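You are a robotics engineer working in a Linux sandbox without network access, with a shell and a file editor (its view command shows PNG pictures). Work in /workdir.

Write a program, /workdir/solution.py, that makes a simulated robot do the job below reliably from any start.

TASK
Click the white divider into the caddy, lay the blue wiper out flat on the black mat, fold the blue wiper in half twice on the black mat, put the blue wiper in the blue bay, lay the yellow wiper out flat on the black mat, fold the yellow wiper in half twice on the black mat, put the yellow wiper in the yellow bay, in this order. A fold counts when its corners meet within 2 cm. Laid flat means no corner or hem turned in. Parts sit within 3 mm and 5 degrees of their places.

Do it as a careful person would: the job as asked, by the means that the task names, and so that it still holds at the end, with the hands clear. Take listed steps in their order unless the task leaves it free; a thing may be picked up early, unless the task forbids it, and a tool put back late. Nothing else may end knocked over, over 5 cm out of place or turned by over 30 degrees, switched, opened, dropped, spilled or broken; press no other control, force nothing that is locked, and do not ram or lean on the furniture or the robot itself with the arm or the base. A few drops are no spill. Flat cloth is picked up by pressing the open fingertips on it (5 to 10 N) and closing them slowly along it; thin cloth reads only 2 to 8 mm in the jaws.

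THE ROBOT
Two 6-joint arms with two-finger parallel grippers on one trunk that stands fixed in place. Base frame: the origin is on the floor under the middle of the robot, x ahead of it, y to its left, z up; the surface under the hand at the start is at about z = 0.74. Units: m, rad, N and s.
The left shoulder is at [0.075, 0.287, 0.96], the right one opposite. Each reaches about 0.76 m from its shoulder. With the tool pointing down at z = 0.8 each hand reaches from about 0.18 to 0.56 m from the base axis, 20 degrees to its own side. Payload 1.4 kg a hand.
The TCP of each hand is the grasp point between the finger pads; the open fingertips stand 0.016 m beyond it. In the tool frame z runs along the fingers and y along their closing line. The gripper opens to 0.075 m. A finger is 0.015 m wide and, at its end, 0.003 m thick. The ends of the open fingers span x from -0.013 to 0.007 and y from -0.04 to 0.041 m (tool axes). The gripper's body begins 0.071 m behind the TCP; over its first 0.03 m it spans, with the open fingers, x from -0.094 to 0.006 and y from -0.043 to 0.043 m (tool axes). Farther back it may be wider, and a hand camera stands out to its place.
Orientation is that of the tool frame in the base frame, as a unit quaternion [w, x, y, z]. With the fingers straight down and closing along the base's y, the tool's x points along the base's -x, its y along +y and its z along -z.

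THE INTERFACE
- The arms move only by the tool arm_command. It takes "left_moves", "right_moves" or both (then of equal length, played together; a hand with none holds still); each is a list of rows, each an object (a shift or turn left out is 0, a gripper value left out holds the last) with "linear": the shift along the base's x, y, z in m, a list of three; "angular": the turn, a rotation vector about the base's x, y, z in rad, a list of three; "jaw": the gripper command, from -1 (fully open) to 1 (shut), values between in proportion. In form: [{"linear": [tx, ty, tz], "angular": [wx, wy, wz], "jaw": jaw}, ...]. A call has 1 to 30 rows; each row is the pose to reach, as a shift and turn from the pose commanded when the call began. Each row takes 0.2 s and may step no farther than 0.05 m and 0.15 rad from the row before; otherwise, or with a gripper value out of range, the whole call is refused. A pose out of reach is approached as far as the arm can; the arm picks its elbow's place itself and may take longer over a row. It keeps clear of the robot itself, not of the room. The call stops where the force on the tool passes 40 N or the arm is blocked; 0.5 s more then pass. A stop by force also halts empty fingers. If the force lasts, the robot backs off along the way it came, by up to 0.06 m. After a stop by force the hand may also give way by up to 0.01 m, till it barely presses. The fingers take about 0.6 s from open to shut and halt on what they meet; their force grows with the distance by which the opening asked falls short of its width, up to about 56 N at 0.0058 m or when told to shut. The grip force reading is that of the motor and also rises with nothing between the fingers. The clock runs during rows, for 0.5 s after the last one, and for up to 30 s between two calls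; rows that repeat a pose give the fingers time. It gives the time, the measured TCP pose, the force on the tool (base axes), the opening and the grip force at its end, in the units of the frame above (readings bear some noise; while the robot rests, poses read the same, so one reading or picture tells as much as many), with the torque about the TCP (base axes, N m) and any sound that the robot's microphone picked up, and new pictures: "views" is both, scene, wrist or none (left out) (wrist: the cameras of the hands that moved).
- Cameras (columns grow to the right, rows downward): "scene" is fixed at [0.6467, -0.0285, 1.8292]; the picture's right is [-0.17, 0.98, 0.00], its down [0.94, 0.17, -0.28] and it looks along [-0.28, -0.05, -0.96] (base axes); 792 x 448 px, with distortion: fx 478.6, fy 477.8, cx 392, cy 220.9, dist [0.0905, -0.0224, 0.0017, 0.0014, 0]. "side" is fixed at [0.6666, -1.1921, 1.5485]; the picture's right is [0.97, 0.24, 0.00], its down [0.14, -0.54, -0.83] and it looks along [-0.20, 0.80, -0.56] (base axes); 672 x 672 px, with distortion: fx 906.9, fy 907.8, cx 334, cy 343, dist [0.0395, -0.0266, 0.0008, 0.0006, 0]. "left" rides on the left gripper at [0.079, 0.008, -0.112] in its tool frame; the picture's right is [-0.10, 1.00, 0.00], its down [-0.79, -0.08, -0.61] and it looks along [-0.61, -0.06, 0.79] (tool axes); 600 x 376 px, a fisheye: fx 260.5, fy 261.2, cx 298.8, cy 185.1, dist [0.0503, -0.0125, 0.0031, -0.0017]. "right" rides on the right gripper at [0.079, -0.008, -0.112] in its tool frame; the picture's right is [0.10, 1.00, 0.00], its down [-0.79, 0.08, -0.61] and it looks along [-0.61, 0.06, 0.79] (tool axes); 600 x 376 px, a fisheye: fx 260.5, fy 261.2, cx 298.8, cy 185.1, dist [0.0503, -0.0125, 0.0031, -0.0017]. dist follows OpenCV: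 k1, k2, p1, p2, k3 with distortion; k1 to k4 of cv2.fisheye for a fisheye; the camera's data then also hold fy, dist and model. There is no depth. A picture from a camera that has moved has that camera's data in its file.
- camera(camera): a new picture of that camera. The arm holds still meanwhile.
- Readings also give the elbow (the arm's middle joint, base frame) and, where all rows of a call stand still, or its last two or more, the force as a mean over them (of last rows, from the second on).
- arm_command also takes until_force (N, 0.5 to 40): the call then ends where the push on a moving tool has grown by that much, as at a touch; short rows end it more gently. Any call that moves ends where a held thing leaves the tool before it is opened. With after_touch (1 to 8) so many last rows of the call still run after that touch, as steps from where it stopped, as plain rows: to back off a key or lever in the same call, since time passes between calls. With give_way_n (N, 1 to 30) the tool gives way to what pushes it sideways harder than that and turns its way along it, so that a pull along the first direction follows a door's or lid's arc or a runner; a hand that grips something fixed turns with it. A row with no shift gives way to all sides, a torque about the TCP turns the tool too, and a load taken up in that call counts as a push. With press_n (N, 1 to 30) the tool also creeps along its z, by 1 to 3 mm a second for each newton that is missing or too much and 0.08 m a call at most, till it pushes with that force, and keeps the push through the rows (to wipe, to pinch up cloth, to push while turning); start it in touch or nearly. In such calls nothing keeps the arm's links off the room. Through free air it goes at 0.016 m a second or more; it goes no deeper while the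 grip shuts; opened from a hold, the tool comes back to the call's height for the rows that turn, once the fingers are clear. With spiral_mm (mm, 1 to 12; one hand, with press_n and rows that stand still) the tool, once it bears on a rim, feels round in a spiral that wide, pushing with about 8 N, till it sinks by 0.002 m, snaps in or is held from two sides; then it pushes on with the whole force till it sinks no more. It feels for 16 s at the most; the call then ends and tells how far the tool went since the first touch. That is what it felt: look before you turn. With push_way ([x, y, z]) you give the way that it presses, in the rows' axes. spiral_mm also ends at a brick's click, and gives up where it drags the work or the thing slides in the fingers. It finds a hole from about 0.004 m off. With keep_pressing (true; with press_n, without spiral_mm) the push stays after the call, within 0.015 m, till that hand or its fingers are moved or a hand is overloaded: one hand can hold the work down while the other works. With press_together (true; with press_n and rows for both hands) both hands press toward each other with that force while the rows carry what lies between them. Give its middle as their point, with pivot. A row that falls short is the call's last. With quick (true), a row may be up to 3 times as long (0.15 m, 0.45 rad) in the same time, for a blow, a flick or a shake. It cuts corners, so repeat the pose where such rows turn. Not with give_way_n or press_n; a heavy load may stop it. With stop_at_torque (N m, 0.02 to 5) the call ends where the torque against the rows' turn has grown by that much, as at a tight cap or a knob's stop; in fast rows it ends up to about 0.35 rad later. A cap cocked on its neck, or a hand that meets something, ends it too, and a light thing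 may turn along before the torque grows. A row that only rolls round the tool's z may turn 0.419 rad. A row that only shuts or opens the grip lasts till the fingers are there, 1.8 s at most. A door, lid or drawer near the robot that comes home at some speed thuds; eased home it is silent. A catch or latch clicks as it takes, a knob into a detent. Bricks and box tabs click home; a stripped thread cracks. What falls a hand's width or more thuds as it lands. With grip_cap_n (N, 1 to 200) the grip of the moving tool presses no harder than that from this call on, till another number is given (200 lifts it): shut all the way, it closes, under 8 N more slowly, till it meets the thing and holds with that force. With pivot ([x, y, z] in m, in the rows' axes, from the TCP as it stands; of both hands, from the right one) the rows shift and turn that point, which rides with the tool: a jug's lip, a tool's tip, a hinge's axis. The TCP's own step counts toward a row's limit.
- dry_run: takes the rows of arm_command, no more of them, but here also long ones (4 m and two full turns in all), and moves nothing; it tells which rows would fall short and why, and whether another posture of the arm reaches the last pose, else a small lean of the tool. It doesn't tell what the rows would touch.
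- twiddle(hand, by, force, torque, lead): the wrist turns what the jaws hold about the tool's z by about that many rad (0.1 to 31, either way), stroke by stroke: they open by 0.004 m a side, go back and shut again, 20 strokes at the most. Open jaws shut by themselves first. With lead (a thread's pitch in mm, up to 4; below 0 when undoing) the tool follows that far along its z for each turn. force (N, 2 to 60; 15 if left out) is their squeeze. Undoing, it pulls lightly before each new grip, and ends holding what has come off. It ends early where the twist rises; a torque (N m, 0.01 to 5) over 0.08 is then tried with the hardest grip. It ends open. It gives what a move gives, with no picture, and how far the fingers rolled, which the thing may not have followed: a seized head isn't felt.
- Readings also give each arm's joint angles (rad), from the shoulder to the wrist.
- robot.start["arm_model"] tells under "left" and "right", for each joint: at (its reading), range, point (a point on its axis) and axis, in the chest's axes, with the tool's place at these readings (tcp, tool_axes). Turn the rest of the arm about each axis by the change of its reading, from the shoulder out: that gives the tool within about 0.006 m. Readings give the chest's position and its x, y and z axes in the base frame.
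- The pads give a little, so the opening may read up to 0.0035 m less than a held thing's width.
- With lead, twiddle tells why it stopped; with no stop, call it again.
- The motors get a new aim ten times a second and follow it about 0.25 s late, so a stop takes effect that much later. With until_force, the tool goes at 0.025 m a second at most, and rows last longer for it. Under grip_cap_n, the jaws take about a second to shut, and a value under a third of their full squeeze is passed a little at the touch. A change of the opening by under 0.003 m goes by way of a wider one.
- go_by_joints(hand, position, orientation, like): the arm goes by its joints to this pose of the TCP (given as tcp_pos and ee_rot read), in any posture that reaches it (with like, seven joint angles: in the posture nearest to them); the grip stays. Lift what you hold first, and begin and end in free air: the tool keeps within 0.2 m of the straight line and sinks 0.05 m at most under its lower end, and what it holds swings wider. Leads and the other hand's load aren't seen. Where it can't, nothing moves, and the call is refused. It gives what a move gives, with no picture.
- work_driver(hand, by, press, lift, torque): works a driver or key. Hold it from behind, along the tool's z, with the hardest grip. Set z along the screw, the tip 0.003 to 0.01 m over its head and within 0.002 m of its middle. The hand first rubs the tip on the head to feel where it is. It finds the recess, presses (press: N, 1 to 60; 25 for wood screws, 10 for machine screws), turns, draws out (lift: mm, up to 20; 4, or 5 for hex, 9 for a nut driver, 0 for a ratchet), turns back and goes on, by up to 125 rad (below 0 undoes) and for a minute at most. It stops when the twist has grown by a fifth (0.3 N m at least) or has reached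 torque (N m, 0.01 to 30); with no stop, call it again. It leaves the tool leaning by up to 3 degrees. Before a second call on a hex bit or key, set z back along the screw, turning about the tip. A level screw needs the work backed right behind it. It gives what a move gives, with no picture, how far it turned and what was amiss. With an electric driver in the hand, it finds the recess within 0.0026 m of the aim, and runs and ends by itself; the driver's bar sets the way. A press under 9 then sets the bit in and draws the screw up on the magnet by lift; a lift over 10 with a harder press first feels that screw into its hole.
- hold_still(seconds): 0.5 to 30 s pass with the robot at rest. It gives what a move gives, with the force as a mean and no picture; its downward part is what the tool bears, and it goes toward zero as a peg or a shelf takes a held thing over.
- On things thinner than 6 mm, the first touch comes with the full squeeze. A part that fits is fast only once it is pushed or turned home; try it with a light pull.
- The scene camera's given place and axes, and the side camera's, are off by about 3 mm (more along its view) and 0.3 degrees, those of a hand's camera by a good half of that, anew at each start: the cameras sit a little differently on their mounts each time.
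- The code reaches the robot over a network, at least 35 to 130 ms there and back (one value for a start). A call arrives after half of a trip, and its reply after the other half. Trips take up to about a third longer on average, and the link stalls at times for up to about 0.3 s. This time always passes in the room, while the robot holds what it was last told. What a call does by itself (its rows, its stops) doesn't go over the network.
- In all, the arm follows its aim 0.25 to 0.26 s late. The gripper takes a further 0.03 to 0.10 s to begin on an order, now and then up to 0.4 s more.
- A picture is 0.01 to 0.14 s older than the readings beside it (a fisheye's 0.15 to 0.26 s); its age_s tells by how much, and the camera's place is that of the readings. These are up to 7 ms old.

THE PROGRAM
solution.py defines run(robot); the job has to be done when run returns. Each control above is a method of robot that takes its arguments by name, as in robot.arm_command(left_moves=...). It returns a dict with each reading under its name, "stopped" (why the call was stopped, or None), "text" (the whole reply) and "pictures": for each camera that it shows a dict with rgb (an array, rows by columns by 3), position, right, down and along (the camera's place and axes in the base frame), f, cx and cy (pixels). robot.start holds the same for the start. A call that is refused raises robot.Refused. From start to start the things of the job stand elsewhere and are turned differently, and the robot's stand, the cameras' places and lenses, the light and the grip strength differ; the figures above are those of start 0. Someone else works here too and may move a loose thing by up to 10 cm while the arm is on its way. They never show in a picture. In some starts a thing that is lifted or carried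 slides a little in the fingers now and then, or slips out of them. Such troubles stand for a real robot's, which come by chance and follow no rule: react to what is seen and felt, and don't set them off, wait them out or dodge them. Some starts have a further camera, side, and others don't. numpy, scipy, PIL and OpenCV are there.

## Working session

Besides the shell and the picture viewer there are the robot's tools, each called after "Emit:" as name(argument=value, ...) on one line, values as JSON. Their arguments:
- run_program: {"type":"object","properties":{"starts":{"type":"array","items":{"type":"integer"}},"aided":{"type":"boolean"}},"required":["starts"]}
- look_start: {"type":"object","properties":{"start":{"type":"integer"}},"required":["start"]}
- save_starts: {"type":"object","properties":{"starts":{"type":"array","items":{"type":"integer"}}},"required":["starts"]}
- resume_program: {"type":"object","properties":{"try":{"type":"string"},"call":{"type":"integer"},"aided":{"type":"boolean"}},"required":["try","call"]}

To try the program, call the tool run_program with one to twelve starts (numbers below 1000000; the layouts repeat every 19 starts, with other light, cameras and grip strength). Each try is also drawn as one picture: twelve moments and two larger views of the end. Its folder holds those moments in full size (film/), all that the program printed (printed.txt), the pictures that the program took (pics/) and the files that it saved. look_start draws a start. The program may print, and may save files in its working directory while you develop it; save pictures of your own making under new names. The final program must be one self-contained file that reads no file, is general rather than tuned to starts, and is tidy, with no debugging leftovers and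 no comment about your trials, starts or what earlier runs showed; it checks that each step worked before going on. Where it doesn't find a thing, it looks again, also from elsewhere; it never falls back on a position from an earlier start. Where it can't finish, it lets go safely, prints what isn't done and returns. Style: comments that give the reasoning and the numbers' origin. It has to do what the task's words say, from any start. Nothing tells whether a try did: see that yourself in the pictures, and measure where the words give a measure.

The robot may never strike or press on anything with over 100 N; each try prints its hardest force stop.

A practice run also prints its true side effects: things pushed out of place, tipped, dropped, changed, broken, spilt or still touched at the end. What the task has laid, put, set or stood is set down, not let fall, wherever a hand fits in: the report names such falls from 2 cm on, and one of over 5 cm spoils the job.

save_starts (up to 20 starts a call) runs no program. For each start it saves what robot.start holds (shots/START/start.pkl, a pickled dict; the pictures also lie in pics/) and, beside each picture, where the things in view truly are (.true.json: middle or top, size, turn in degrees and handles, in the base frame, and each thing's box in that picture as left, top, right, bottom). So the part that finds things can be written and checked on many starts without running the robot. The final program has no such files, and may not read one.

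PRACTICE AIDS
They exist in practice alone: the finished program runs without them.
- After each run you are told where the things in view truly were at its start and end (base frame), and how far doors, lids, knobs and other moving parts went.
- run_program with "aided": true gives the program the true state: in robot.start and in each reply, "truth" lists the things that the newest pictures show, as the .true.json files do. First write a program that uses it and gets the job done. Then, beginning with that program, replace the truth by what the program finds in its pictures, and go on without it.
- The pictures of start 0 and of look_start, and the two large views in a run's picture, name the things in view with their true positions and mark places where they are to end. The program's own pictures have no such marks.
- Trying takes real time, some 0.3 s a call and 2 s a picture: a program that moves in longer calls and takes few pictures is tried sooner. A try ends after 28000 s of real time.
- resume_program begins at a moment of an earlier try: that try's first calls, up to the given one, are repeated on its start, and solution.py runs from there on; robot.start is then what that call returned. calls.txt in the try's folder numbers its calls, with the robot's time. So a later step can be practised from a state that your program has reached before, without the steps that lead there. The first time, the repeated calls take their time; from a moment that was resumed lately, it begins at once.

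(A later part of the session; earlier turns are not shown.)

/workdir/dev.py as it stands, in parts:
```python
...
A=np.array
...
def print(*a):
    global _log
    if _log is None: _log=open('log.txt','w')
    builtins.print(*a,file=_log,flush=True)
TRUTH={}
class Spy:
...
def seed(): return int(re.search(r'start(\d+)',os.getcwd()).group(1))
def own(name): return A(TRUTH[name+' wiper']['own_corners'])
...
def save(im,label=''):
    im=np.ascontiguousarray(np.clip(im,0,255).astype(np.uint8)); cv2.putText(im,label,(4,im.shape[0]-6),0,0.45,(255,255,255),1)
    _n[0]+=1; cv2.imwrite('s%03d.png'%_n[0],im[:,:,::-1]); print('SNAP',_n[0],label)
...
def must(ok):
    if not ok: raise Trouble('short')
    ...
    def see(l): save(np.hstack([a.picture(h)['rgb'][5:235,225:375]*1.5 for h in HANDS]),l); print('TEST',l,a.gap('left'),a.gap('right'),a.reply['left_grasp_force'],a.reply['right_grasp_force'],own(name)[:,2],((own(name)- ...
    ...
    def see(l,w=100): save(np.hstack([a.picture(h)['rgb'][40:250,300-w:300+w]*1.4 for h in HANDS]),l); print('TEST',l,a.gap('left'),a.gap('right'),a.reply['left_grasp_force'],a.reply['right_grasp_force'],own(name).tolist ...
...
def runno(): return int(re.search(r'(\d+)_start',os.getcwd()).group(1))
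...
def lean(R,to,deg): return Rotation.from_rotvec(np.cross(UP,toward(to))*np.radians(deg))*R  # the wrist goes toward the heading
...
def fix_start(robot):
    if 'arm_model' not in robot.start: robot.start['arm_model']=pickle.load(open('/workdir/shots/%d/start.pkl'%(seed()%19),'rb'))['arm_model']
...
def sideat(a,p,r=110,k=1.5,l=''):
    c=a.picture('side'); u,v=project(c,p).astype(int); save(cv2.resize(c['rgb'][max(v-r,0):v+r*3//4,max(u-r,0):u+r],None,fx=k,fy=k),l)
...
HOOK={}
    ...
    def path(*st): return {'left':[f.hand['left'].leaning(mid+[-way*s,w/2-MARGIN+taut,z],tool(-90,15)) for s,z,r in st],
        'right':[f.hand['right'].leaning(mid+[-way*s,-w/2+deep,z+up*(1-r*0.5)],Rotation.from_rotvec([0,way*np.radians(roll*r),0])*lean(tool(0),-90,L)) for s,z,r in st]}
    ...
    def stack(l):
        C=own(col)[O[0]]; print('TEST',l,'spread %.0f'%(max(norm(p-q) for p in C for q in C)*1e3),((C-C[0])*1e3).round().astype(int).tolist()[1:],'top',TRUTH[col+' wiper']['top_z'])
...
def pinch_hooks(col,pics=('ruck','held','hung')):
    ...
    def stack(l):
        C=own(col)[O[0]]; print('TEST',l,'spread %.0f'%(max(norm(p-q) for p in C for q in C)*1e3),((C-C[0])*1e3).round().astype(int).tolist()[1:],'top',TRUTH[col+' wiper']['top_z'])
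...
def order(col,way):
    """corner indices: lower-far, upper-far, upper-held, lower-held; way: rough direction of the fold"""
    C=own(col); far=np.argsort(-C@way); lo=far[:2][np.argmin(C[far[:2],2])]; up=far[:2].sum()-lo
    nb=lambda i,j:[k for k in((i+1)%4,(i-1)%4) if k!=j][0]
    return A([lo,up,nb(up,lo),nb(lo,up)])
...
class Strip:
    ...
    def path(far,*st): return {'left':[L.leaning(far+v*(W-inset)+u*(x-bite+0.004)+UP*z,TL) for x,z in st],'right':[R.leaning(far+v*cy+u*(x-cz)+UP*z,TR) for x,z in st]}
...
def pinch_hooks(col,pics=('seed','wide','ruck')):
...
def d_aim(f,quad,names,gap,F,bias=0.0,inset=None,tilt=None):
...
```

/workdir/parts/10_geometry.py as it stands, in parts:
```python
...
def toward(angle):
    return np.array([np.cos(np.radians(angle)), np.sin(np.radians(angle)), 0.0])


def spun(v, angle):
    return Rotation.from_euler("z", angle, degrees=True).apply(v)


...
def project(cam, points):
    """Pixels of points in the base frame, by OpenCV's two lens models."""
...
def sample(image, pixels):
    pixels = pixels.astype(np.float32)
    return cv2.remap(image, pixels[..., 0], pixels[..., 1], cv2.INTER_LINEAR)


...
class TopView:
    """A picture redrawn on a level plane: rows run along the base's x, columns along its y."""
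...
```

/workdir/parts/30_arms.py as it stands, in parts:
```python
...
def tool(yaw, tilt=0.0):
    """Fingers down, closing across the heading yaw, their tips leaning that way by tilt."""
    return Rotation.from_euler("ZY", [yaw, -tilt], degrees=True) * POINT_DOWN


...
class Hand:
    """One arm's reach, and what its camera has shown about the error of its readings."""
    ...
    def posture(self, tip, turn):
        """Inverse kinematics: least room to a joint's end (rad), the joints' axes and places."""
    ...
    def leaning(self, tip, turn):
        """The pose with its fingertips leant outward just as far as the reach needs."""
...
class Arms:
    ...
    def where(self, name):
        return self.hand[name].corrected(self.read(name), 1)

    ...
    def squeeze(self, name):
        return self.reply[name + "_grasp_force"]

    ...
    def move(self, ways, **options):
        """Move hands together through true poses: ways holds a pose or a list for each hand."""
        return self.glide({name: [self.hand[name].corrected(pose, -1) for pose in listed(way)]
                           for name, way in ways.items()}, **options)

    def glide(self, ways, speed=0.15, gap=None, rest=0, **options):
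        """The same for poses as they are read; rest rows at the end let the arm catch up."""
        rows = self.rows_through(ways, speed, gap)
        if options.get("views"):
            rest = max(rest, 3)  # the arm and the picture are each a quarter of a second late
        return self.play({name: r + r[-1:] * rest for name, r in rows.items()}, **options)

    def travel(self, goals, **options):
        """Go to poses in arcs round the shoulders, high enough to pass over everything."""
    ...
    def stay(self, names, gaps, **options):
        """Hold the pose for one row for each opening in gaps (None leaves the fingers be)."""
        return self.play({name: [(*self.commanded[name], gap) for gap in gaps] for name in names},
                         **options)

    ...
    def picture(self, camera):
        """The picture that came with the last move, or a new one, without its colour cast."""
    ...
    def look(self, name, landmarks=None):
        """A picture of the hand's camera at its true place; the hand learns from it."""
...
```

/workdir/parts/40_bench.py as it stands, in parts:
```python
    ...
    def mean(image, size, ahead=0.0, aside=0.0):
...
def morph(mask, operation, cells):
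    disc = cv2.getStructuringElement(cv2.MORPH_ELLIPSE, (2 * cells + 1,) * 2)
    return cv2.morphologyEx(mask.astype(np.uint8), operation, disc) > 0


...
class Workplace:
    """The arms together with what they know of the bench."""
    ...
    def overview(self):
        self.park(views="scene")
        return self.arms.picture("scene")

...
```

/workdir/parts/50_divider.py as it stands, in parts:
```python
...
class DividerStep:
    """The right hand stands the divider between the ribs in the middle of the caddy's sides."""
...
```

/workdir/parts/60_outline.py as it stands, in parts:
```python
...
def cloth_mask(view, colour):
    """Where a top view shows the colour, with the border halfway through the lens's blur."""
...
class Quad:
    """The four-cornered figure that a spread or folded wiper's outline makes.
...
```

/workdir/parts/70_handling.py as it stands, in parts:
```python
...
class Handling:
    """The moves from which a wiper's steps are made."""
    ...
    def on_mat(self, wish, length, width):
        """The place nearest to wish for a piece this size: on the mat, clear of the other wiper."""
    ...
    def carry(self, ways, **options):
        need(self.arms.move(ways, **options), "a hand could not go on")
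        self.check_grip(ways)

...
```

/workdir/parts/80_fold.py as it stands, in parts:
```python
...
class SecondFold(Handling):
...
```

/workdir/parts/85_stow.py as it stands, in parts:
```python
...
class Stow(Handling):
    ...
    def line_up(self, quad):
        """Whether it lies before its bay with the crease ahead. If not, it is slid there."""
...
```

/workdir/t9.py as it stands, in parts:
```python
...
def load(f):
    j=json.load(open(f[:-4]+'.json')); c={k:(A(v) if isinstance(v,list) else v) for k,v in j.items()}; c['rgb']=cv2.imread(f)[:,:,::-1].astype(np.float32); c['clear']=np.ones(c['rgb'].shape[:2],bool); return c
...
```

View /workdir/tmp/a.png

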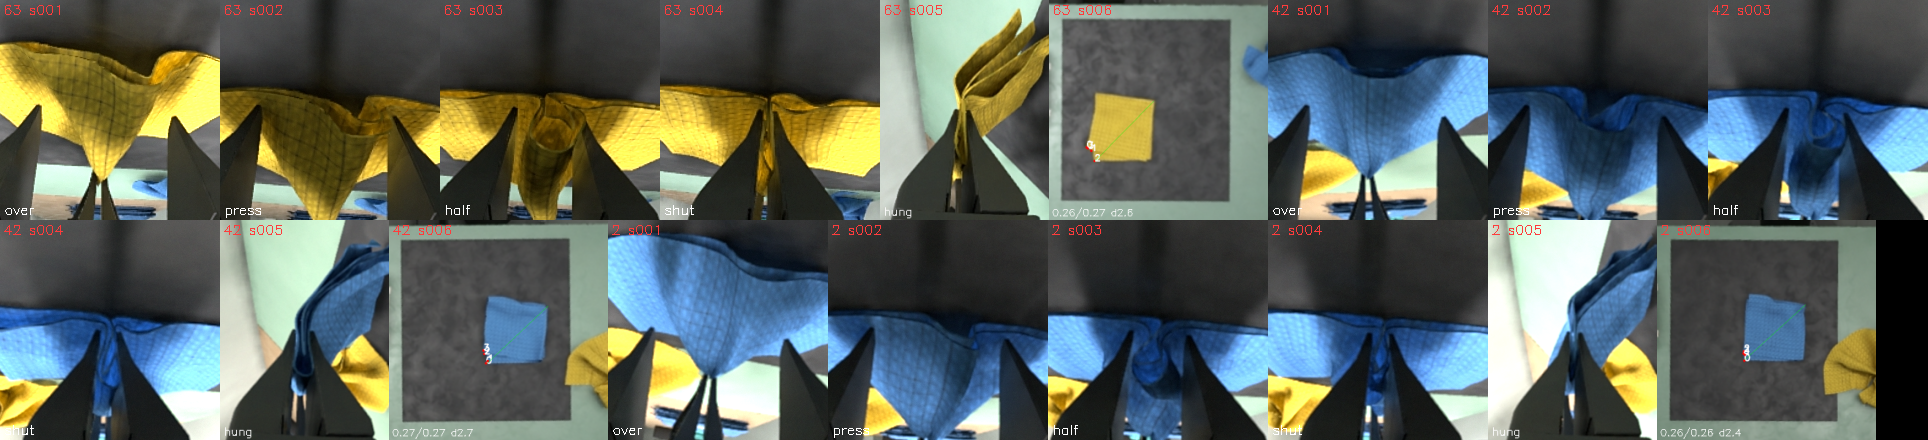

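```bash
cd /workdir; grep -n -A12 "def sideways" tmp/80_fold_mflat.py | cut -c1-150; sed -n 93,140p tmp/80_fold_mflat.py | cut -c1-150; grep -n "STRIP =\|DIP =" tmp/80_fold_mflat.py;  for r in runs/0[7-9]*; do echo -n "${r#runs/} "; grep -hoE "spread [0-9]+" $r/log.txt | tail -1 | awk '{printf $NF}'; echo -n " $(grep -c 'TEST floor' $r/log.txt); "; done
```

```text
60:    def sideways(self, name, angle, roll, tilt=TILT):
61-        """Fingers pointing across the strip, one above the other, then rolled toward the robot."""
62-        return (tool(angle - 90 * SIDE[name], tilt)
63-                * Rotation.from_euler("z", SIDE[name] * (roll - 90), degrees=True))
64-
65-    def take(self, quad):
66-        arms = self.arms
67-        sides = {"left": quad.corners[2:].mean(0), "right": quad.corners[:2].mean(0)}
68-
69-        def spot(name, inward, height):
70-            return at(sides[name], MAT_Z) + spun([P["bias"], -SIDE[name] * inward, height], quad.angle)
71-
72-        self.touch({name: (spot(name, MARGIN + 0.002, 1.5 * PLY),
        need(any(arms.glide({name: [(tip + spot(name, inward, clear) - spot(name, 0, 0), turn)
                                    for inward in (0, self.DEEP + 0.014)]
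                             for name, (tip, turn) in floor.items()}, speed=0.025, rest=1, until_force=20)
                 for clear in (0.002, 0.0035, 0.005)), "a finger sticks on the mat")
        print("TEST in", [(arms.where(name)[0][2] - MAT_Z).round(4) for name in HANDS])
        DEBUG("in", self)
        arms.play({name: [(*self.hand[name].corrected((spot(name, self.DEEP + 0.2 * gap, 0.036 + 0.1 * gap), self.sideways(name, quad.angle, 0)), -1),
                          for gap in (0.06, 0.045, 0.03, 0.015, 0, 0, 0)] for name in HANDS})
        DEBUG("held", self)
        self.check_grip(HANDS)
        return sides

    def turn_over(self, quad, sides):
        arms = self.arms
        half = norm(sides["left"] - sides["right"]) / 2 - self.DEEP + P["taut"]
        crease = self.on_mat(at((0.4, quad.middle[1]), MAT_Z), WIPER_SIDE / 2, WIPER_SIDE / 2) - [0.055, 0, 0]

        def path(*stations):
            return {name: [self.hand[name].leaning(crease + [ahead, SIDE[name] * half, height],
                            self.sideways(name, 0, roll, np.interp(height, (0.02, 0.08), (60, P["tilt"]))))
                           for ahead, height, roll in stations] for name in HANDS}

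        self.carry(path((quad.middle[0] - crease[0] + 0.03, 0.11, 0), (0.2, 0.175, 0)), speed=0.08, rest=4)
        for k, Q in enumerate(TRIALS):
            P.update(Q); print("TEST trial", Q)
            half = norm(sides["left"] - sides["right"]) / 2 - self.DEEP + P["taut"]
            if k: self.carry(path((0.1, 0.11, 0), (0.2, 0.175, 0)), speed=0.08, rest=4)
            DEBUG("hung", self)
            self.carry(path((0.185, 0.155, 0), (0.12, 0.125, 0), (0.01, 0.024, 0), (0, 0.017, 0)), speed=0.07)
            DEBUG("down", self)
        arms.stay(HANDS, [0.008, 0.012, 0.012])
        arms.move({name: (tip + [0, SIDE[name] * 0.04, 0.012], turn)
                   for name in HANDS for tip, turn in [arms.where(name)]}, speed=0.04)
        arms.move({name: (arms.where(name)[0] + [0.02, 0, HOVER], tool(-50 * SIDE[name], 25))
                   for name in HANDS})


P = dict(bias=0.017, hold=0, taut=-0.002, roll=55, tilt=80)
TRIALS = [dict(tilt=80)]
35:    STRIP = np.array([0.44, -0.03, MAT_Z])  # here both hands reach both ends from their sides
070_start41  0; 071_start2  0; 072_start2  0; 073_start2  0; 074_start51  0; 075_start57  0; 076_start41  0; 077_start2 133 0; 078_start2 219 0; 079_start63 28 0; 080_start2 30 0; 081_start2 50 0; 082_start63 148 0; 083_start42  0; 084_start75  0; 085_start2  0; 086_start42 43 0; 087_start2 189 0; 088_start42 155 0; 089_start2 41 0; 090_start42 42 0; 091_start63 58 0; 092_start2 26 0; 093_start42 27 0; 094_start63  0; 095_start2  0; 096_start42 165 0; 097_start63 147 0; 098_start2 35 1; 099_start42  1; 
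```

```bash
cd /workdir; python3 - <<'E'
import sys,pickle; sys.path.insert(0,'/workdir')
from dev import *
from builtins import print
ims=[]
for s in range(19):
    st=pickle.load(open(f'shots/{s}/start.pkl','rb'))
    if 'side' not in st['pictures']: continue
    c=st['pictures']['side']; w,x,y,z=st['right_ee_rot']; R=Rotation.from_quat([x,y,z,w]); p=A(st['right_tcp_pos'])
    X,Z=np.meshgrid(np.arange(-0.12,0.12,0.0006),np.arange(-0.2,0.04,0.0006))
    pts=p+R.apply(np.stack([X,0*X-0.04,Z],-1).reshape(-1,3)).reshape(*X.shape,3)
    im=np.clip(sample(c['rgb'],project(c,pts))*1.3,0,255).astype(np.uint8); cv2.circle(im,(200,333),2,(255,0,0),-1); ims.append(im)
    if len(ims)==3: break
cv2.imwrite('tmp/a.png',np.hstack(ims)[...,::-1])
H=Hand('right',st)
for tip in ((0.44,-0.09),(0.44,-0.04),(0.48,-0.09),(0.52,-0.04)):
  for an in (0,15):
    print(tip,an,[round(H.posture(at(tip,z),tool(an-90,t))[0],2) for z,t in((.746,-25),(.746,-38),(.9,-38),(.9,-60))])
E
```

```text
(0.44, -0.09) 0 [np.float64(0.22), np.float64(0.27), np.float64(0.27), np.float64(0.32)]
(0.44, -0.09) 15 [np.float64(0.51), np.float64(0.61), np.float64(0.42), np.float64(0.34)]
(0.44, -0.04) 0 [np.float64(0.09), np.float64(0.12), np.float64(0.12), np.float64(0.08)]
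(0.44, -0.04) 15 [np.float64(0.39), np.float64(0.46), np.float64(0.46), np.float64(0.55)]
(0.48, -0.09) 0 [np.float64(0.24), np.float64(0.29), np.float64(0.29), np.float64(0.34)]
(0.48, -0.09) 15 [np.float64(0.54), np.float64(0.63), np.float64(0.28), np.float64(0.18)]
(0.52, -0.04) 0 [np.float64(0.15), np.float64(0.18), np.float64(0.18), np.float64(0.15)]
(0.52, -0.04) 15 [np.float64(0.33), np.float64(0.29), np.float64(-0.01), np.float64(0.01)]
```

View /workdir/tmp/a.png

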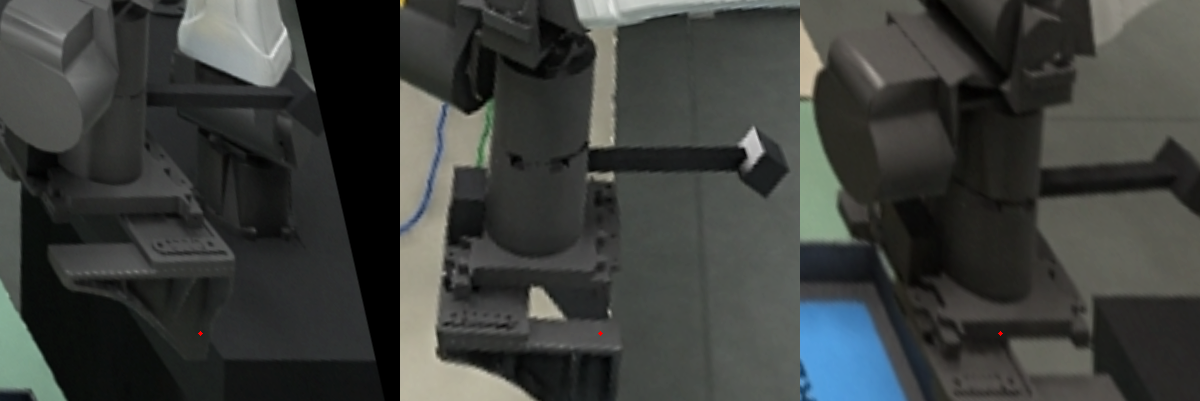

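```bash
cd /workdir; cat >> dev.py <<'E'

def d_neck(f,q,col,stack,up=0.065,inset=0.014,tilt=-35,F=8,bias=0.0,hold=0.0,roll=45,taut=0.0):
    a=f.arms; O=order(col,A([1,0,0])); C0=own(col)[O]; e=f.bench.mat-TRUTH['black mat']['top']; u,v=toward(q.angle),toward(q.angle+90)
    def st(l,pic=True):
        c=a.look('right'); tip=c['hand'][0]
        V=TopView(c,tip-(0.2,0.07,0),tip+(0.2,0.09,0),MAT_Z+1.5*PLY,0.0007); p=spun(V.points[morph(cloth_mask(V,col),cv2.MORPH_OPEN,2)]-tip,-q.angle)
        mid=(p[:,0].min()+p[:,0].max())/2; hem=np.mean([p[abs(p[:,0]-mid-s*0.055)<0.003,1].min() for s in(1,-1)])
        if pic: save(c['rgb'][60:280,170:430]*1.4,l)
        print('TEST',l,'%.1f %.1f/%.0f'%(a.gap('left')*1e3,a.gap('right')*1e3,a.squeeze('right')),'mid %.1f hem %.1f len %.0f'%(mid*1e3,hem*1e3,np.ptp(p[:,0])*1e3),'free',(abs((own(col)[O]+e-tip)@u)*1e3-a.gap('right')*500).round())
        return tip,mid,hem,np.ptp(p[:,0])
    sides=d_aim(f,q,['left'],0.074,6)
    a.stay(['left'],[*np.linspace(0.074,0,9)[1:],0,0],press_n=6)
    p,_=a.where('left'); TL=tool(q.angle-90,38); a.move({'left':(p+up*UP,TL)},speed=0.06)
    R=tool(q.angle-90,tilt); spot=at(sides['right'],MAT_Z)+spun([0,0.025,0],q.angle)
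    must(a.travel({'right':(spot+0.055*UP,R)},gap=0.075,views='wrist')); tip,mid,hem,L=st('over')
    spot=at(tip+u*(mid+bias)+v*(hem+inset),MAT_Z+0.008)
    a.move({'right':[(spot+0.02*UP,R),(spot+0.002*UP,R)]},speed=0.05); a.stay(['right'],[None]*4,press_n=F,views='wrist'); tip,mid,hem,L=st('press')
    for _ in range(2):
        miss=u*(mid+bias)+v*(hem+inset)
        if norm(miss)<0.003: break
        t,T=a.commanded['right']; a.glide({'right':[(t+0.012*UP,T),(t+miss+0.02*UP,T),(t+miss+0.004*UP,T)]},speed=0.05); a.stay(['right'],[None]*4,press_n=F,views='wrist'); tip,mid,hem,L=st('press',False)
    a.stay(['right'],[*np.linspace(0.074,0.03,6)[1:]],press_n=F,views='wrist'); st('half')
    a.stay(['right'],[0.022,0.014,hold,hold,hold],press_n=F,views='wrist'); tip,mid,hem,L=st('shut')
    free={'left':0.11,'right':L/2-0.004}; drop=0.115; W=q.sides[1::2].mean()/2
    crease=f.on_mat(at((0.47,q.middle[1]),MAT_Z),WIPER_SIDE/2,WIPER_SIDE/2)-[0.04,0,0]
    def path(*S):
        return {h:[f.hand[h].leaning(crease+[ah+(0.11-free[h])*np.sin(np.radians(sl)),y,z-(0.11-free[h])*np.cos(np.radians(sl))],lean(T,180,r)) for ah,z,sl,r in S] for h,y,T in(('left',W-0.02,tool(-90,33)),('right',-W-hem-taut,tool(-90,-28)))}
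    x0=tip[0]-crease[0]
    f.carry(path((x0,0.08,0,0),(x0+0.04,drop+0.035,0,0),(drop+0.05,drop+0.03,0,0)),speed=0.07,rest=4,views='wrist'); stack('hung %.1f'%(a.gap('right')*1e3)); save(a.picture('right')['rgb'][60:280,170:430]*1.4,'hung'); sideat(a,a.where('right')[0],90)
    f.carry(path((drop+0.025,drop-0.01,10,roll/3),(drop-0.035,drop-0.035,25,roll*2/3),(0.01,0.022,70,roll),(0,0.014,85,roll)),speed=0.07,views='wrist'); stack('down'); save(a.picture('right')['rgb'][60:280,170:430]*1.4,'down')
    a.stay(HANDS,[0.014,0.028,0.028])
    a.glide({h:(t-T.apply([0,0,0.05]),T) for h,(t,T) in a.commanded.items()},speed=0.05,gap=0.035)
    a.move({h:(a.where(h)[0]+[0,0.04*SIDE[h],0.06],tool(-70,20*(h=='left'))) for h in HANDS})
    q=Quad(see(f)); stack('end'); print('TEST quad',(q.sides*1e3).round())
E
cat > solution.py <<'E'
import sys; sys.path.insert(0,'/workdir')
from dev import *
import dev
@guard
def run(robot):
    fix_start(robot); w=Workplace(robot); col='blue' if seed()<57 else 'yellow'
    if runno()<=160: DividerStep(w).run(); w.overview(); print('TEST BED',robot.n)
    stack=pinch_hooks(col,('hung',)); Handling.see=dev._see; del HOOK['off']
    f=SecondFold(w,col); q=f.line_up(); d_neck(f,q,col,stack)
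E
sed 's/runno()<=160/0/' -i.bak solution.py; python3 mock.py 0 0.44,-0.03,0.285,0.142,0; mv solution.py.bak solution.py
```

```text
TEST press 2.0 75.0/0 mid -0.5 hem -3.2 len 279 free [104. 104. 106. 106.]
TEST press 2.0 75.0/0 mid 0.5 hem -1.7 len 278 free [105. 105. 105. 105.]
TEST half 2.0 30.0/0 mid 0.5 hem -40.9 len 278 free [128. 128. 127. 127.]
TEST shut 2.0 2.0/10 mid 0.9 hem -52.5 len 279 free [142. 142. 141. 141.]
TEST hung 2.0 spread 318 [[0, 142, 0], [-285, 142, 0], [-285, 0, 0]] top 0.806
TEST down spread 318 [[0, 142, 0], [-285, 142, 0], [-285, 0, 0]] top 0.806
TEST end spread 318 [[0, 142, 0], [-285, 142, 0], [-285, 0, 0]] top 0.806
TEST quad [286. 143. 286. 144.]
mock done 8s
```

Emit:
resume_program(try="091_start63", call=59, aided=true)

```text
start 63: the program ran to its end; ended at 276 s after 33 calls; force stops 0; side effects: wiper yellow is still touched; picture: runs/158_start63/film.png
truly, at the start (base frame, m): white divider middle [0.374, -0.18, 0.771], turned 0.0 degrees; blue wiper middle [0.258, 0.406, 0.758], its own corners [[0.194, 0.498, 0.741], [0.236, 0.398, 0.741], [0.264, 0.302, 0.741], [0.332, 0.482, 0.743]], 32% lying open; black mat top [0.42, 0.06, 0.743], turned -90.0 degrees; blue bay top [0.306, -0.31, 0.744], turned -90.0 degrees; yellow wiper middle [0.522, 0.423, 0.757], its own corners [[0.493, 0.494, 0.741], [0.582, 0.436, 0.741], [0.597, 0.344, 0.741], [0.404, 0.427, 0.741]], 34% lying open; yellow bay top [0.494, -0.31, 0.744], turned -90.0 degrees; wiper caddy middle [0.4, -0.31, 0.758], turned -90.0 degrees
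truly, at the end (base frame, m): white divider middle [0.4, -0.31, 0.775], turned -90.0 degrees; blue wiper middle [0.258, 0.406, 0.758], its own corners [[0.194, 0.498, 0.741], [0.236, 0.398, 0.741], [0.264, 0.302, 0.741], [0.333, 0.481, 0.743]], 32% lying open; black mat top [0.42, 0.06, 0.743], turned -90.0 degrees; yellow wiper middle [0.424, 0.017, 0.774], its own corners [[0.489, -0.065, 0.744], [0.328, -0.018, 0.746], [0.322, -0.016, 0.744], [0.486, -0.054, 0.744]], 25% lying open; yellow bay top [0.494, -0.31, 0.744], turned -90.0 degrees; wiper caddy middle [0.4, -0.31, 0.758], turned -90.0 degrees
EXC
```

Emit:
resume_program(try="090_start42", call=52, aided=true)

```text
start 42: the program ran to its end; ended at 318 s after 51 calls; force stops 0; side effects: none; picture: runs/159_start42/film.png
truly, at the start (base frame, m): white divider middle [0.428, -0.382, 0.771], turned -3.0 degrees; blue wiper middle [0.319, 0.212, 0.76], its own corners [[0.259, 0.302, 0.741], [0.279, 0.21, 0.741], [0.308, 0.121, 0.741], [0.396, 0.278, 0.743]], 29% lying open; black mat top [0.47, -0.14, 0.743], turned -90.0 degrees; blue bay top [0.356, -0.51, 0.744], turned -90.0 degrees; yellow wiper middle [0.588, 0.162, 0.758], its own corners [[0.612, 0.222, 0.743], [0.636, 0.136, 0.741], [0.6, 0.046, 0.745], [0.488, 0.24, 0.741]], 32% lying open; yellow bay top [0.544, -0.51, 0.744], turned -90.0 degrees; wiper caddy middle [0.45, -0.51, 0.758], turned -90.0 degrees
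truly, at the end (base frame, m): white divider middle [0.45, -0.51, 0.775], turned -90.0 degrees; blue wiper middle [0.478, -0.077, 0.748], its own corners [[0.559, -0.138, 0.744], [0.54, -0.145, 0.744], [0.535, -0.147, 0.744], [0.538, -0.13, 0.749]], 26% lying open; black mat top [0.47, -0.14, 0.743], turned -90.0 degrees; blue bay top [0.356, -0.51, 0.744], turned -90.0 degrees; yellow wiper middle [0.588, 0.162, 0.758], its own corners [[0.612, 0.222, 0.743], [0.636, 0.136, 0.741], [0.6, 0.046, 0.745], [0.488, 0.24, 0.741]], 32% lying open; yellow bay top [0.544, -0.51, 0.744], turned -90.0 degrees; wiper caddy middle [0.45, -0.51, 0.758], turned -90.0 degrees; folded blue t-shirt middle [0.452, 0.751, 0.769], turned -89.0 degrees; folded blue t-shirt middle [0.46, 0.742, 0.749], turned -91.0 degrees
```

Emit:
resume_program(try="089_start2", call=85, aided=true)

```text
start 2: the program ran to its end; ended at 381 s after 40 calls; force stops 0; side effects: none; picture: runs/160_start2/film.png
truly, at the start (base frame, m): white divider middle [0.424, -0.333, 0.771], turned 2.0 degrees; blue wiper middle [0.321, 0.248, 0.762], its own corners [[0.276, 0.338, 0.741], [0.282, 0.236, 0.741], [0.331, 0.142, 0.741], [0.39, 0.315, 0.743]], 30% lying open; black mat top [0.47, -0.09, 0.743], turned -90.0 degrees; blue bay top [0.356, -0.46, 0.744], turned -90.0 degrees; yellow wiper middle [0.576, 0.195, 0.758], its own corners [[0.566, 0.26, 0.741], [0.625, 0.181, 0.741], [0.621, 0.081, 0.744], [0.458, 0.233, 0.741]], 33% lying open; yellow bay top [0.544, -0.46, 0.744], turned -90.0 degrees; wiper caddy middle [0.45, -0.46, 0.758], turned -90.0 degrees
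truly, at the end (base frame, m): white divider middle [0.45, -0.46, 0.775], turned -90.0 degrees; blue wiper middle [0.479, -0.047, 0.749], its own corners [[0.56, -0.107, 0.747], [0.545, -0.11, 0.745], [0.54, -0.112, 0.744], [0.539, -0.114, 0.748]], 25% lying open; black mat top [0.47, -0.09, 0.743], turned -90.0 degrees; blue bay top [0.356, -0.46, 0.744], turned -90.0 degrees; yellow wiper middle [0.576, 0.195, 0.758], its own corners [[0.566, 0.26, 0.741], [0.625, 0.181, 0.741], [0.621, 0.081, 0.744], [0.458, 0.233, 0.741]], 33% lying open; yellow bay top [0.544, -0.46, 0.744], turned -90.0 degrees; wiper caddy middle [0.45, -0.46, 0.758], turned -90.0 degrees; folded blue t-shirt middle [0.452, 0.801, 0.769], turned -89.0 degrees
```

```bash
/workdir/lg 158 160 220 '>>|Trouble|Error|TEST|line ' 100 | grep -v "^plate\|^bar"
```

```text
22:15:06
== 158_start63 92 276.2 s
>> the right tool went since the first touch: [0.0004, 0.0006, -0.0008]
>> heard: snap
>> stopped in row 10 (right hand): it sank and bears again, or is held from two sides; the commanded pose is now the measured one
depth -0.0017529641621840675  snap 
BED 16
strip [286. 143. 283. 140.] [18. 17. 17. 15.] 2 -2 [ 0.0056 -0.0118  0.0025]
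upper-lower far [ 2. -4.  3.] near [5. 0. 2.]
over 3.6 74.8/0 mid -4.0 hem -3.4 len 245 free [76. 79. 84. 90.]
press 3.6 74.8/0 mid -2.3 hem -7.4 len 243 free [76. 79. 82. 88.]
press 3.6 74.7/0 mid -0.4 hem -7.4 len 245 free [78. 81. 81. 87.]
press 3.6 74.7/0 mid 1.5 hem -6.6 len 247 free [79. 82. 80. 86.]
half 3.6 29.9/0 mid -12.3 hem -26.0 len 232 free [ 80.  82. 108. 114.]
shut 3.7 6.1/18 mid -19.5 hem -25.5 len 215 free [ 76.  78. 119. 125.]
>> right hand : row 7 (row 7: joint 6 at its end (1 is at the shoulder); short by 0.008 m and 0.122 rad)
File "solution.py", line 9, in run
File "/workdir/dev.py", line 488, in d_neck
70_handling.py", line 132, in carry
dev.Trouble: a hand could not go on
== 159_start42 103 318.4 s
>> the right tool went since the first touch: [0.0011, -0.0016, -0.0152]
>> stopped in row 10 (right hand): it sank and bears again, or is held from two sides; the commanded pose is now the measured one
>> the right tool went since the first touch: [-0.001, 0.0065, -0.0195]
>> stopped in row 10 (right hand): it sank and bears again, or is held from two sides; the commanded pose is now the measured one
>> the right tool went since the first touch: [-0.0005, -0.0031, -0.0342]
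>> heard: snap
>> stopped in row 10 (right hand): it sank and bears again, or is held from two sides; the commanded pose is now the measured one
depth -0.004421123404129812  snap 
BED 26
strip [296. 143. 286. 142.] [19. 15. 17. 15.] 7 -1 [ 0.0045 -0.0087  0.0025]
upper-lower far [-11.   1.   2.] near [-5. -1. -1.]
over 3.8 75.2/0 mid 1.0 hem 13.3 len 246 free [87. 75. 83. 79.]
press 3.8 75.2/0 mid 2.1 hem -6.3 len 236 free [85. 73. 74. 72.]
press 3.8 75.2/0 mid 0.8 hem -6.6 len 236 free [82. 70. 75. 73.]
press 3.8 75.2/0 mid 0.8 hem -6.6 len 236 free [83. 71. 75. 74.]
half 3.8 30.2/2 mid 1.7 hem -37.4 len 194 free [85. 69. 73. 71.]
shut 3.8 4.3/21 mid 2.7 hem -39.2 len 181 free [90. 65. 80. 78.]
hung 4.1 spread 28 [[6, 6, 24], [-6, -8, 26], [-9, -10, 21]] top 0.901
down spread 26 [[-21, 9, 5], [-24, -9, 0], [-18, -7, 0]] top 0.78
end spread 26 [[-21, 8, 5], [-24, -9, 0], [-19, -7, 0]] top 0.768
quad [161. 152. 135. 141.]
== 160_start2 125 380.5 s
>> the right tool went since the first touch: [-0.0008, -0.0008, -0.0297]
>> heard: snap
>> stopped in row 10 (right hand): it sank and bears again, or is held from two sides; the commanded pose is now the measured one
depth -0.0011015305268128328  snap 
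BED 17
strip [289. 144. 277. 143.] [12. 17. 15. 14.] 4 -1 [0.0132 0.0012 0.0025]
upper-lower far [-6. -3.  1.] near [-4. -1.  5.]
over 4.5 74.6/0 mid 3.1 hem 13.1 len 247 free [91. 85. 82. 80.]
press 4.5 74.6/0 mid 0.7 hem -5.6 len 239 free [87. 81. 79. 78.]
press 4.5 74.6/0 mid 1.2 hem -5.9 len 239 free [88. 82. 78. 77.]
press 4.5 74.6/0 mid 0.2 hem -6.0 len 238 free [85. 79. 79. 78.]
half 4.5 30.1/1 mid 1.4 hem -39.5 len 194 free [85. 77. 78. 78.]
shut 4.5 7.6/27 mid 1.3 hem -43.1 len 179 free [88. 70. 78. 80.]
hung 7.1 spread 24 [[5, -5, 20], [-8, -13, 18], [-1, -9, 14]] top 0.898
down spread 23 [[-22, -6, 1], [-19, -5, -3], [-14, -2, -1]] top 0.784
end spread 22 [[-21, -7, 1], [-20, -5, -3], [-15, -3, -2]] top 0.77
quad [156. 146. 135. 140.]
```

View /workdir/tmp/a.png

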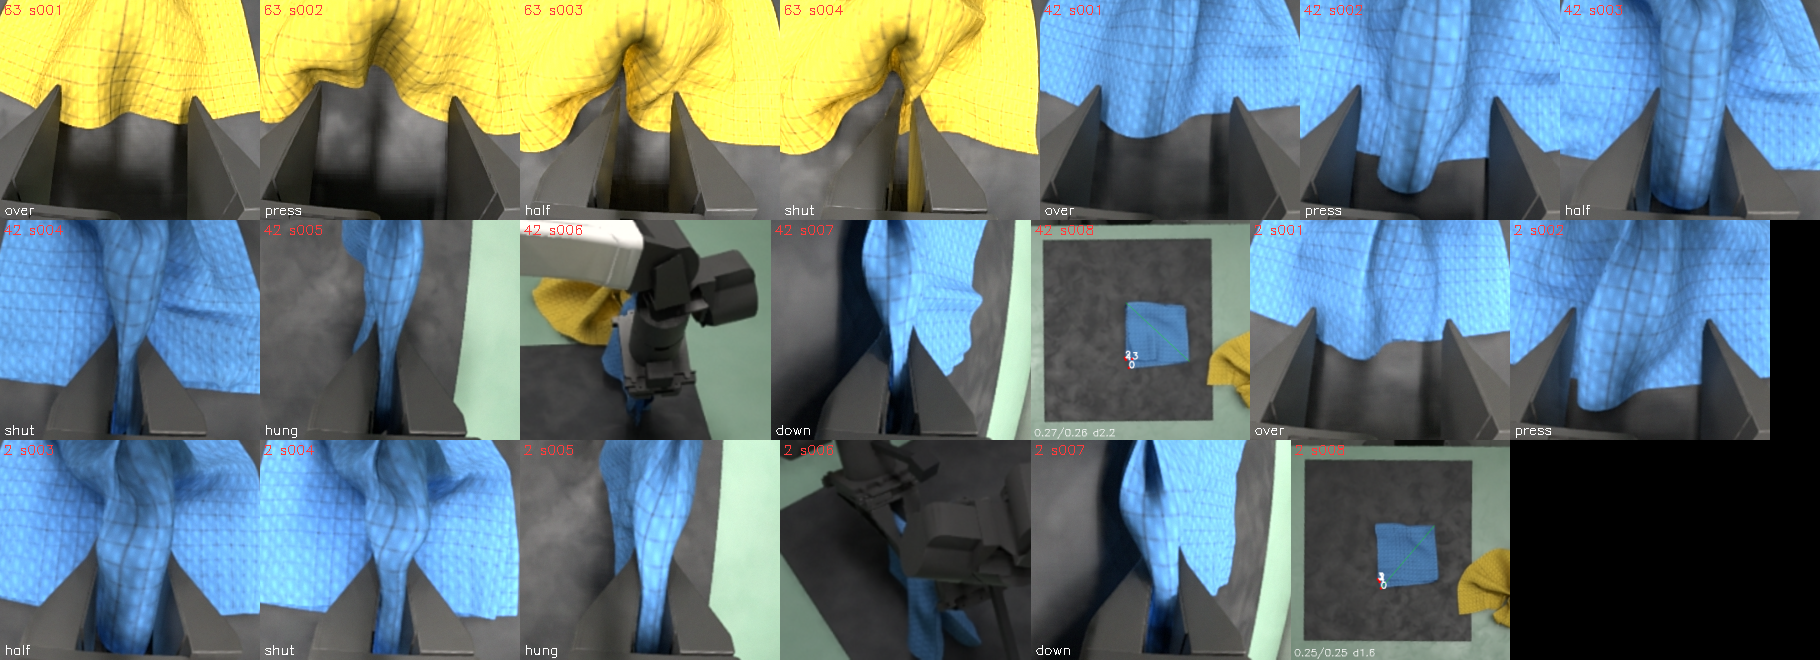

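```bash
cd /workdir; grep -c . runs/158_start63/calls.txt; grep -n -m3 "" runs/158_start63/calls.txt | cut -c1-100; python3 - <<'E'
import sys; sys.path.insert(0,'tmp'); from ed import sub
f='dev.py'
sub(f,"def d_neck(f,q,col,stack,up=0.065,inset=0.014,tilt=-35,F=8,bias=0.0,hold=0.0,roll=45,taut=0.0)","def d_neck(f,q,col,stack,up=0.06,inset=0.014,tilt=-36,F=8,bias=0.0,hold=0.0,roll=30,taut=0.0,pull=0.012)")
sub(f,"""    a.stay(['right'],[*np.linspace(0.074,0.03,6)[1:]],press_n=F,views='wrist'); st('half')
""","""    a.stay(['right'],[*np.linspace(0.074,0.036,6)[1:]],press_n=F,views='wrist'); st('half')
    a.move({'left':(p+v*pull+0.008*UP,TL)},speed=0.06,views='wrist'); st('pulled')
""")
sub(f,"""        if norm(miss)<0.003: break
        t,T=""","""        miss=u*(mid+bias)
        if norm(miss)<0.003: break
        t,T=""")
sub(f,"hem=np.mean([p[abs(p[:,0]-mid-s*0.055)<0.003,1].min() for s in(1,-1)])","hem=np.max([p[abs(p[:,0]-mid-s*0.047)<0.003,1].min() for s in(1,-1)])")
sub(f,"('right',-W-hem-taut,tool(-90,-28))","('right',-W+0.018-taut,tool(-80,-28))")
sub(f,"spot=at(sides['right'],MAT_Z)+spun([0,0.025,0],q.angle)","spot=at(sides['right'],MAT_Z)+spun([0,0.01,0],q.angle)")
E
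```

```text
92
1:1 4.0 s arm_command
2:2 5.1 s camera
3:3 9.1 s camera
```

Emit:
resume_program(try="158_start63", call=75, aided=true)

```text
start 63: the program ran to its end; ended at 298 s after 22 calls; force stops 0; side effects: none; picture: runs/161_start63/film.png
truly, at the start (base frame, m): white divider middle [0.374, -0.18, 0.771], turned 0.0 degrees; blue wiper middle [0.258, 0.406, 0.758], its own corners [[0.194, 0.498, 0.741], [0.236, 0.398, 0.741], [0.264, 0.302, 0.741], [0.332, 0.482, 0.743]], 32% lying open; black mat top [0.42, 0.06, 0.743], turned -90.0 degrees; blue bay top [0.306, -0.31, 0.744], turned -90.0 degrees; yellow wiper middle [0.522, 0.423, 0.757], its own corners [[0.493, 0.494, 0.741], [0.582, 0.436, 0.741], [0.597, 0.344, 0.741], [0.404, 0.427, 0.741]], 34% lying open; yellow bay top [0.494, -0.31, 0.744], turned -90.0 degrees; wiper caddy middle [0.4, -0.31, 0.758], turned -90.0 degrees
truly, at the end (base frame, m): white divider middle [0.4, -0.31, 0.775], turned -90.0 degrees; blue wiper middle [0.258, 0.406, 0.758], its own corners [[0.194, 0.498, 0.741], [0.236, 0.398, 0.741], [0.264, 0.302, 0.741], [0.333, 0.481, 0.743]], 32% lying open; black mat top [0.42, 0.06, 0.743], turned -90.0 degrees; blue bay top [0.306, -0.31, 0.744], turned -90.0 degrees; yellow wiper middle [0.476, 0.011, 0.75], its own corners [[0.516, -0.078, 0.746], [0.499, -0.012, 0.744], [0.514, -0.001, 0.744], [0.517, -0.074, 0.744]], 27% lying open; yellow bay top [0.494, -0.31, 0.744], turned -90.0 degrees; wiper caddy middle [0.4, -0.31, 0.758], turned -90.0 degrees
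```

Emit:
resume_program(try="159_start42", call=78, aided=true)

```text
start 42: the program ran to its end; ended at 316 s after 24 calls; force stops 0; side effects: none; picture: runs/162_start42/film.png
truly, at the start (base frame, m): white divider middle [0.428, -0.382, 0.771], turned -3.0 degrees; blue wiper middle [0.319, 0.212, 0.76], its own corners [[0.259, 0.302, 0.741], [0.279, 0.21, 0.741], [0.308, 0.121, 0.741], [0.396, 0.278, 0.743]], 29% lying open; black mat top [0.47, -0.14, 0.743], turned -90.0 degrees; blue bay top [0.356, -0.51, 0.744], turned -90.0 degrees; yellow wiper middle [0.588, 0.162, 0.758], its own corners [[0.612, 0.222, 0.743], [0.636, 0.136, 0.741], [0.6, 0.046, 0.745], [0.488, 0.24, 0.741]], 32% lying open; yellow bay top [0.544, -0.51, 0.744], turned -90.0 degrees; wiper caddy middle [0.45, -0.51, 0.758], turned -90.0 degrees
truly, at the end (base frame, m): white divider middle [0.45, -0.51, 0.775], turned -90.0 degrees; blue wiper middle [0.484, -0.07, 0.748], its own corners [[0.561, -0.136, 0.747], [0.546, -0.139, 0.744], [0.536, -0.142, 0.745], [0.541, -0.134, 0.749]], 26% lying open; black mat top [0.47, -0.14, 0.743], turned -90.0 degrees; blue bay top [0.356, -0.51, 0.744], turned -90.0 degrees; yellow wiper middle [0.588, 0.162, 0.758], its own corners [[0.612, 0.222, 0.743], [0.636, 0.136, 0.741], [0.6, 0.046, 0.745], [0.488, 0.24, 0.741]], 32% lying open; yellow bay top [0.544, -0.51, 0.744], turned -90.0 degrees; wiper caddy middle [0.45, -0.51, 0.758], turned -90.0 degrees; folded blue t-shirt middle [0.452, 0.751, 0.769], turned -89.0 degrees; folded blue t-shirt middle [0.46, 0.742, 0.749], turned -91.0 degrees
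```

Emit:
resume_program(try="160_start2", call=102, aided=true)

```text
start 2: the program ran to its end; ended at 392 s after 24 calls; force stops 0; side effects: none; picture: runs/163_start2/film.png
truly, at the start (base frame, m): white divider middle [0.424, -0.333, 0.771], turned 2.0 degrees; blue wiper middle [0.321, 0.248, 0.762], its own corners [[0.276, 0.338, 0.741], [0.282, 0.236, 0.741], [0.331, 0.142, 0.741], [0.39, 0.315, 0.743]], 30% lying open; black mat top [0.47, -0.09, 0.743], turned -90.0 degrees; blue bay top [0.356, -0.46, 0.744], turned -90.0 degrees; yellow wiper middle [0.576, 0.195, 0.758], its own corners [[0.566, 0.26, 0.741], [0.625, 0.181, 0.741], [0.621, 0.081, 0.744], [0.458, 0.233, 0.741]], 33% lying open; yellow bay top [0.544, -0.46, 0.744], turned -90.0 degrees; wiper caddy middle [0.45, -0.46, 0.758], turned -90.0 degrees
truly, at the end (base frame, m): white divider middle [0.45, -0.46, 0.775], turned -90.0 degrees; blue wiper middle [0.484, -0.037, 0.748], its own corners [[0.564, -0.099, 0.75], [0.549, -0.104, 0.745], [0.543, -0.108, 0.744], [0.547, -0.105, 0.748]], 26% lying open; black mat top [0.47, -0.09, 0.743], turned -90.0 degrees; blue bay top [0.356, -0.46, 0.744], turned -90.0 degrees; yellow wiper middle [0.576, 0.195, 0.758], its own corners [[0.566, 0.26, 0.741], [0.625, 0.181, 0.741], [0.621, 0.081, 0.744], [0.458, 0.233, 0.741]], 33% lying open; yellow bay top [0.544, -0.46, 0.744], turned -90.0 degrees; wiper caddy middle [0.45, -0.46, 0.758], turned -90.0 degrees; folded blue t-shirt middle [0.452, 0.801, 0.769], turned -89.0 degrees
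```

```bash
/workdir/lg 161 163 200 | grep -v "^strip\|^upper"
```

```text
22:24:05
== 161_start63 97 297.9 s
over 3.5 74.8/0 mid -3.2 hem 14.5 len 250 free [79. 82. 87. 92.]
press 3.5 74.7/0 mid -2.5 hem 5.7 len 249 free [78. 81. 86. 92.]
half 3.5 36.3/2 mid -14.2 hem -5.8 len 236 free [ 80.  83. 109. 115.]
pulled 3.5 36.3/2 mid -14.1 hem -3.5 len 236 free [ 80.  82. 105. 115.]
shut 3.5 4.1/6 mid -21.0 hem -17.3 len 223 free [ 79.  82. 123. 131.]
hung 4.0 spread 128 [[28, -4, 8], [-60, 68, -34], [-58, 79, -38]] top 0.901
down spread 75 [[-3, -5, 2], [-19, 59, 0], [-3, 70, 0]] top 0.771
end spread 77 [[-1, -4, 2], [-18, 62, 0], [-3, 73, 0]] top 0.768
quad [105. 182. 137. 131.]
== 162_start42 102 315.9 s
over 7.4 75.0/0 mid -4.8 hem 2.0 len 263 free [90. 78. 96. 92.]
press 7.4 75.0/0 mid -0.4 hem 2.8 len 259 free [93. 80. 90. 86.]
half 4.0 35.8/2 mid -1.3 hem -9.8 len 224 free [93. 80. 93. 89.]
pulled 4.0 35.7/0 mid -0.6 hem -10.4 len 224 free [95. 82. 92. 88.]
shut 4.0 6.8/42 mid 0.9 hem -11.9 len 213 free [105.  87.  99.  97.]
hung 4.0 spread 28 [[3, 0, 26], [-20, -6, 19], [-23, 0, 16]] top 0.904
down spread 26 [[-20, 2, 1], [-25, -7, -3], [-15, -4, -4]] top 0.785
end spread 26 [[-20, 2, 2], [-25, -6, -2], [-15, -3, -3]] top 0.769
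quad [162. 151. 134. 143.]
== 163_start2 126 392.4 s
over 4.2 75.0/0 mid 12.7 hem 0.0 len 249 free [100.  94.  73.  72.]
press 4.2 75.0/0 mid 1.5 hem 4.4 len 244 free [89. 84. 80. 78.]
half 4.2 36.1/0 mid 1.4 hem -8.6 len 208 free [90. 82. 79. 79.]
pulled 4.2 36.1/0 mid 0.8 hem -8.7 len 207 free [89. 81. 78. 78.]
shut 4.2 4.4/18 mid 3.9 hem -16.1 len 199 free [93. 80. 74. 73.]
hung 4.4 spread 27 [[13, -9, 21], [-13, -7, 15], [0, -6, 13]] top 0.906
down spread 23 [[-16, -6, -1], [-20, -9, -6], [-14, -5, -5]] top 0.793
end spread 24 [[-17, -6, -2], [-21, -9, -6], [-15, -5, -5]] top 0.767
quad [158. 148. 133. 138.]
```

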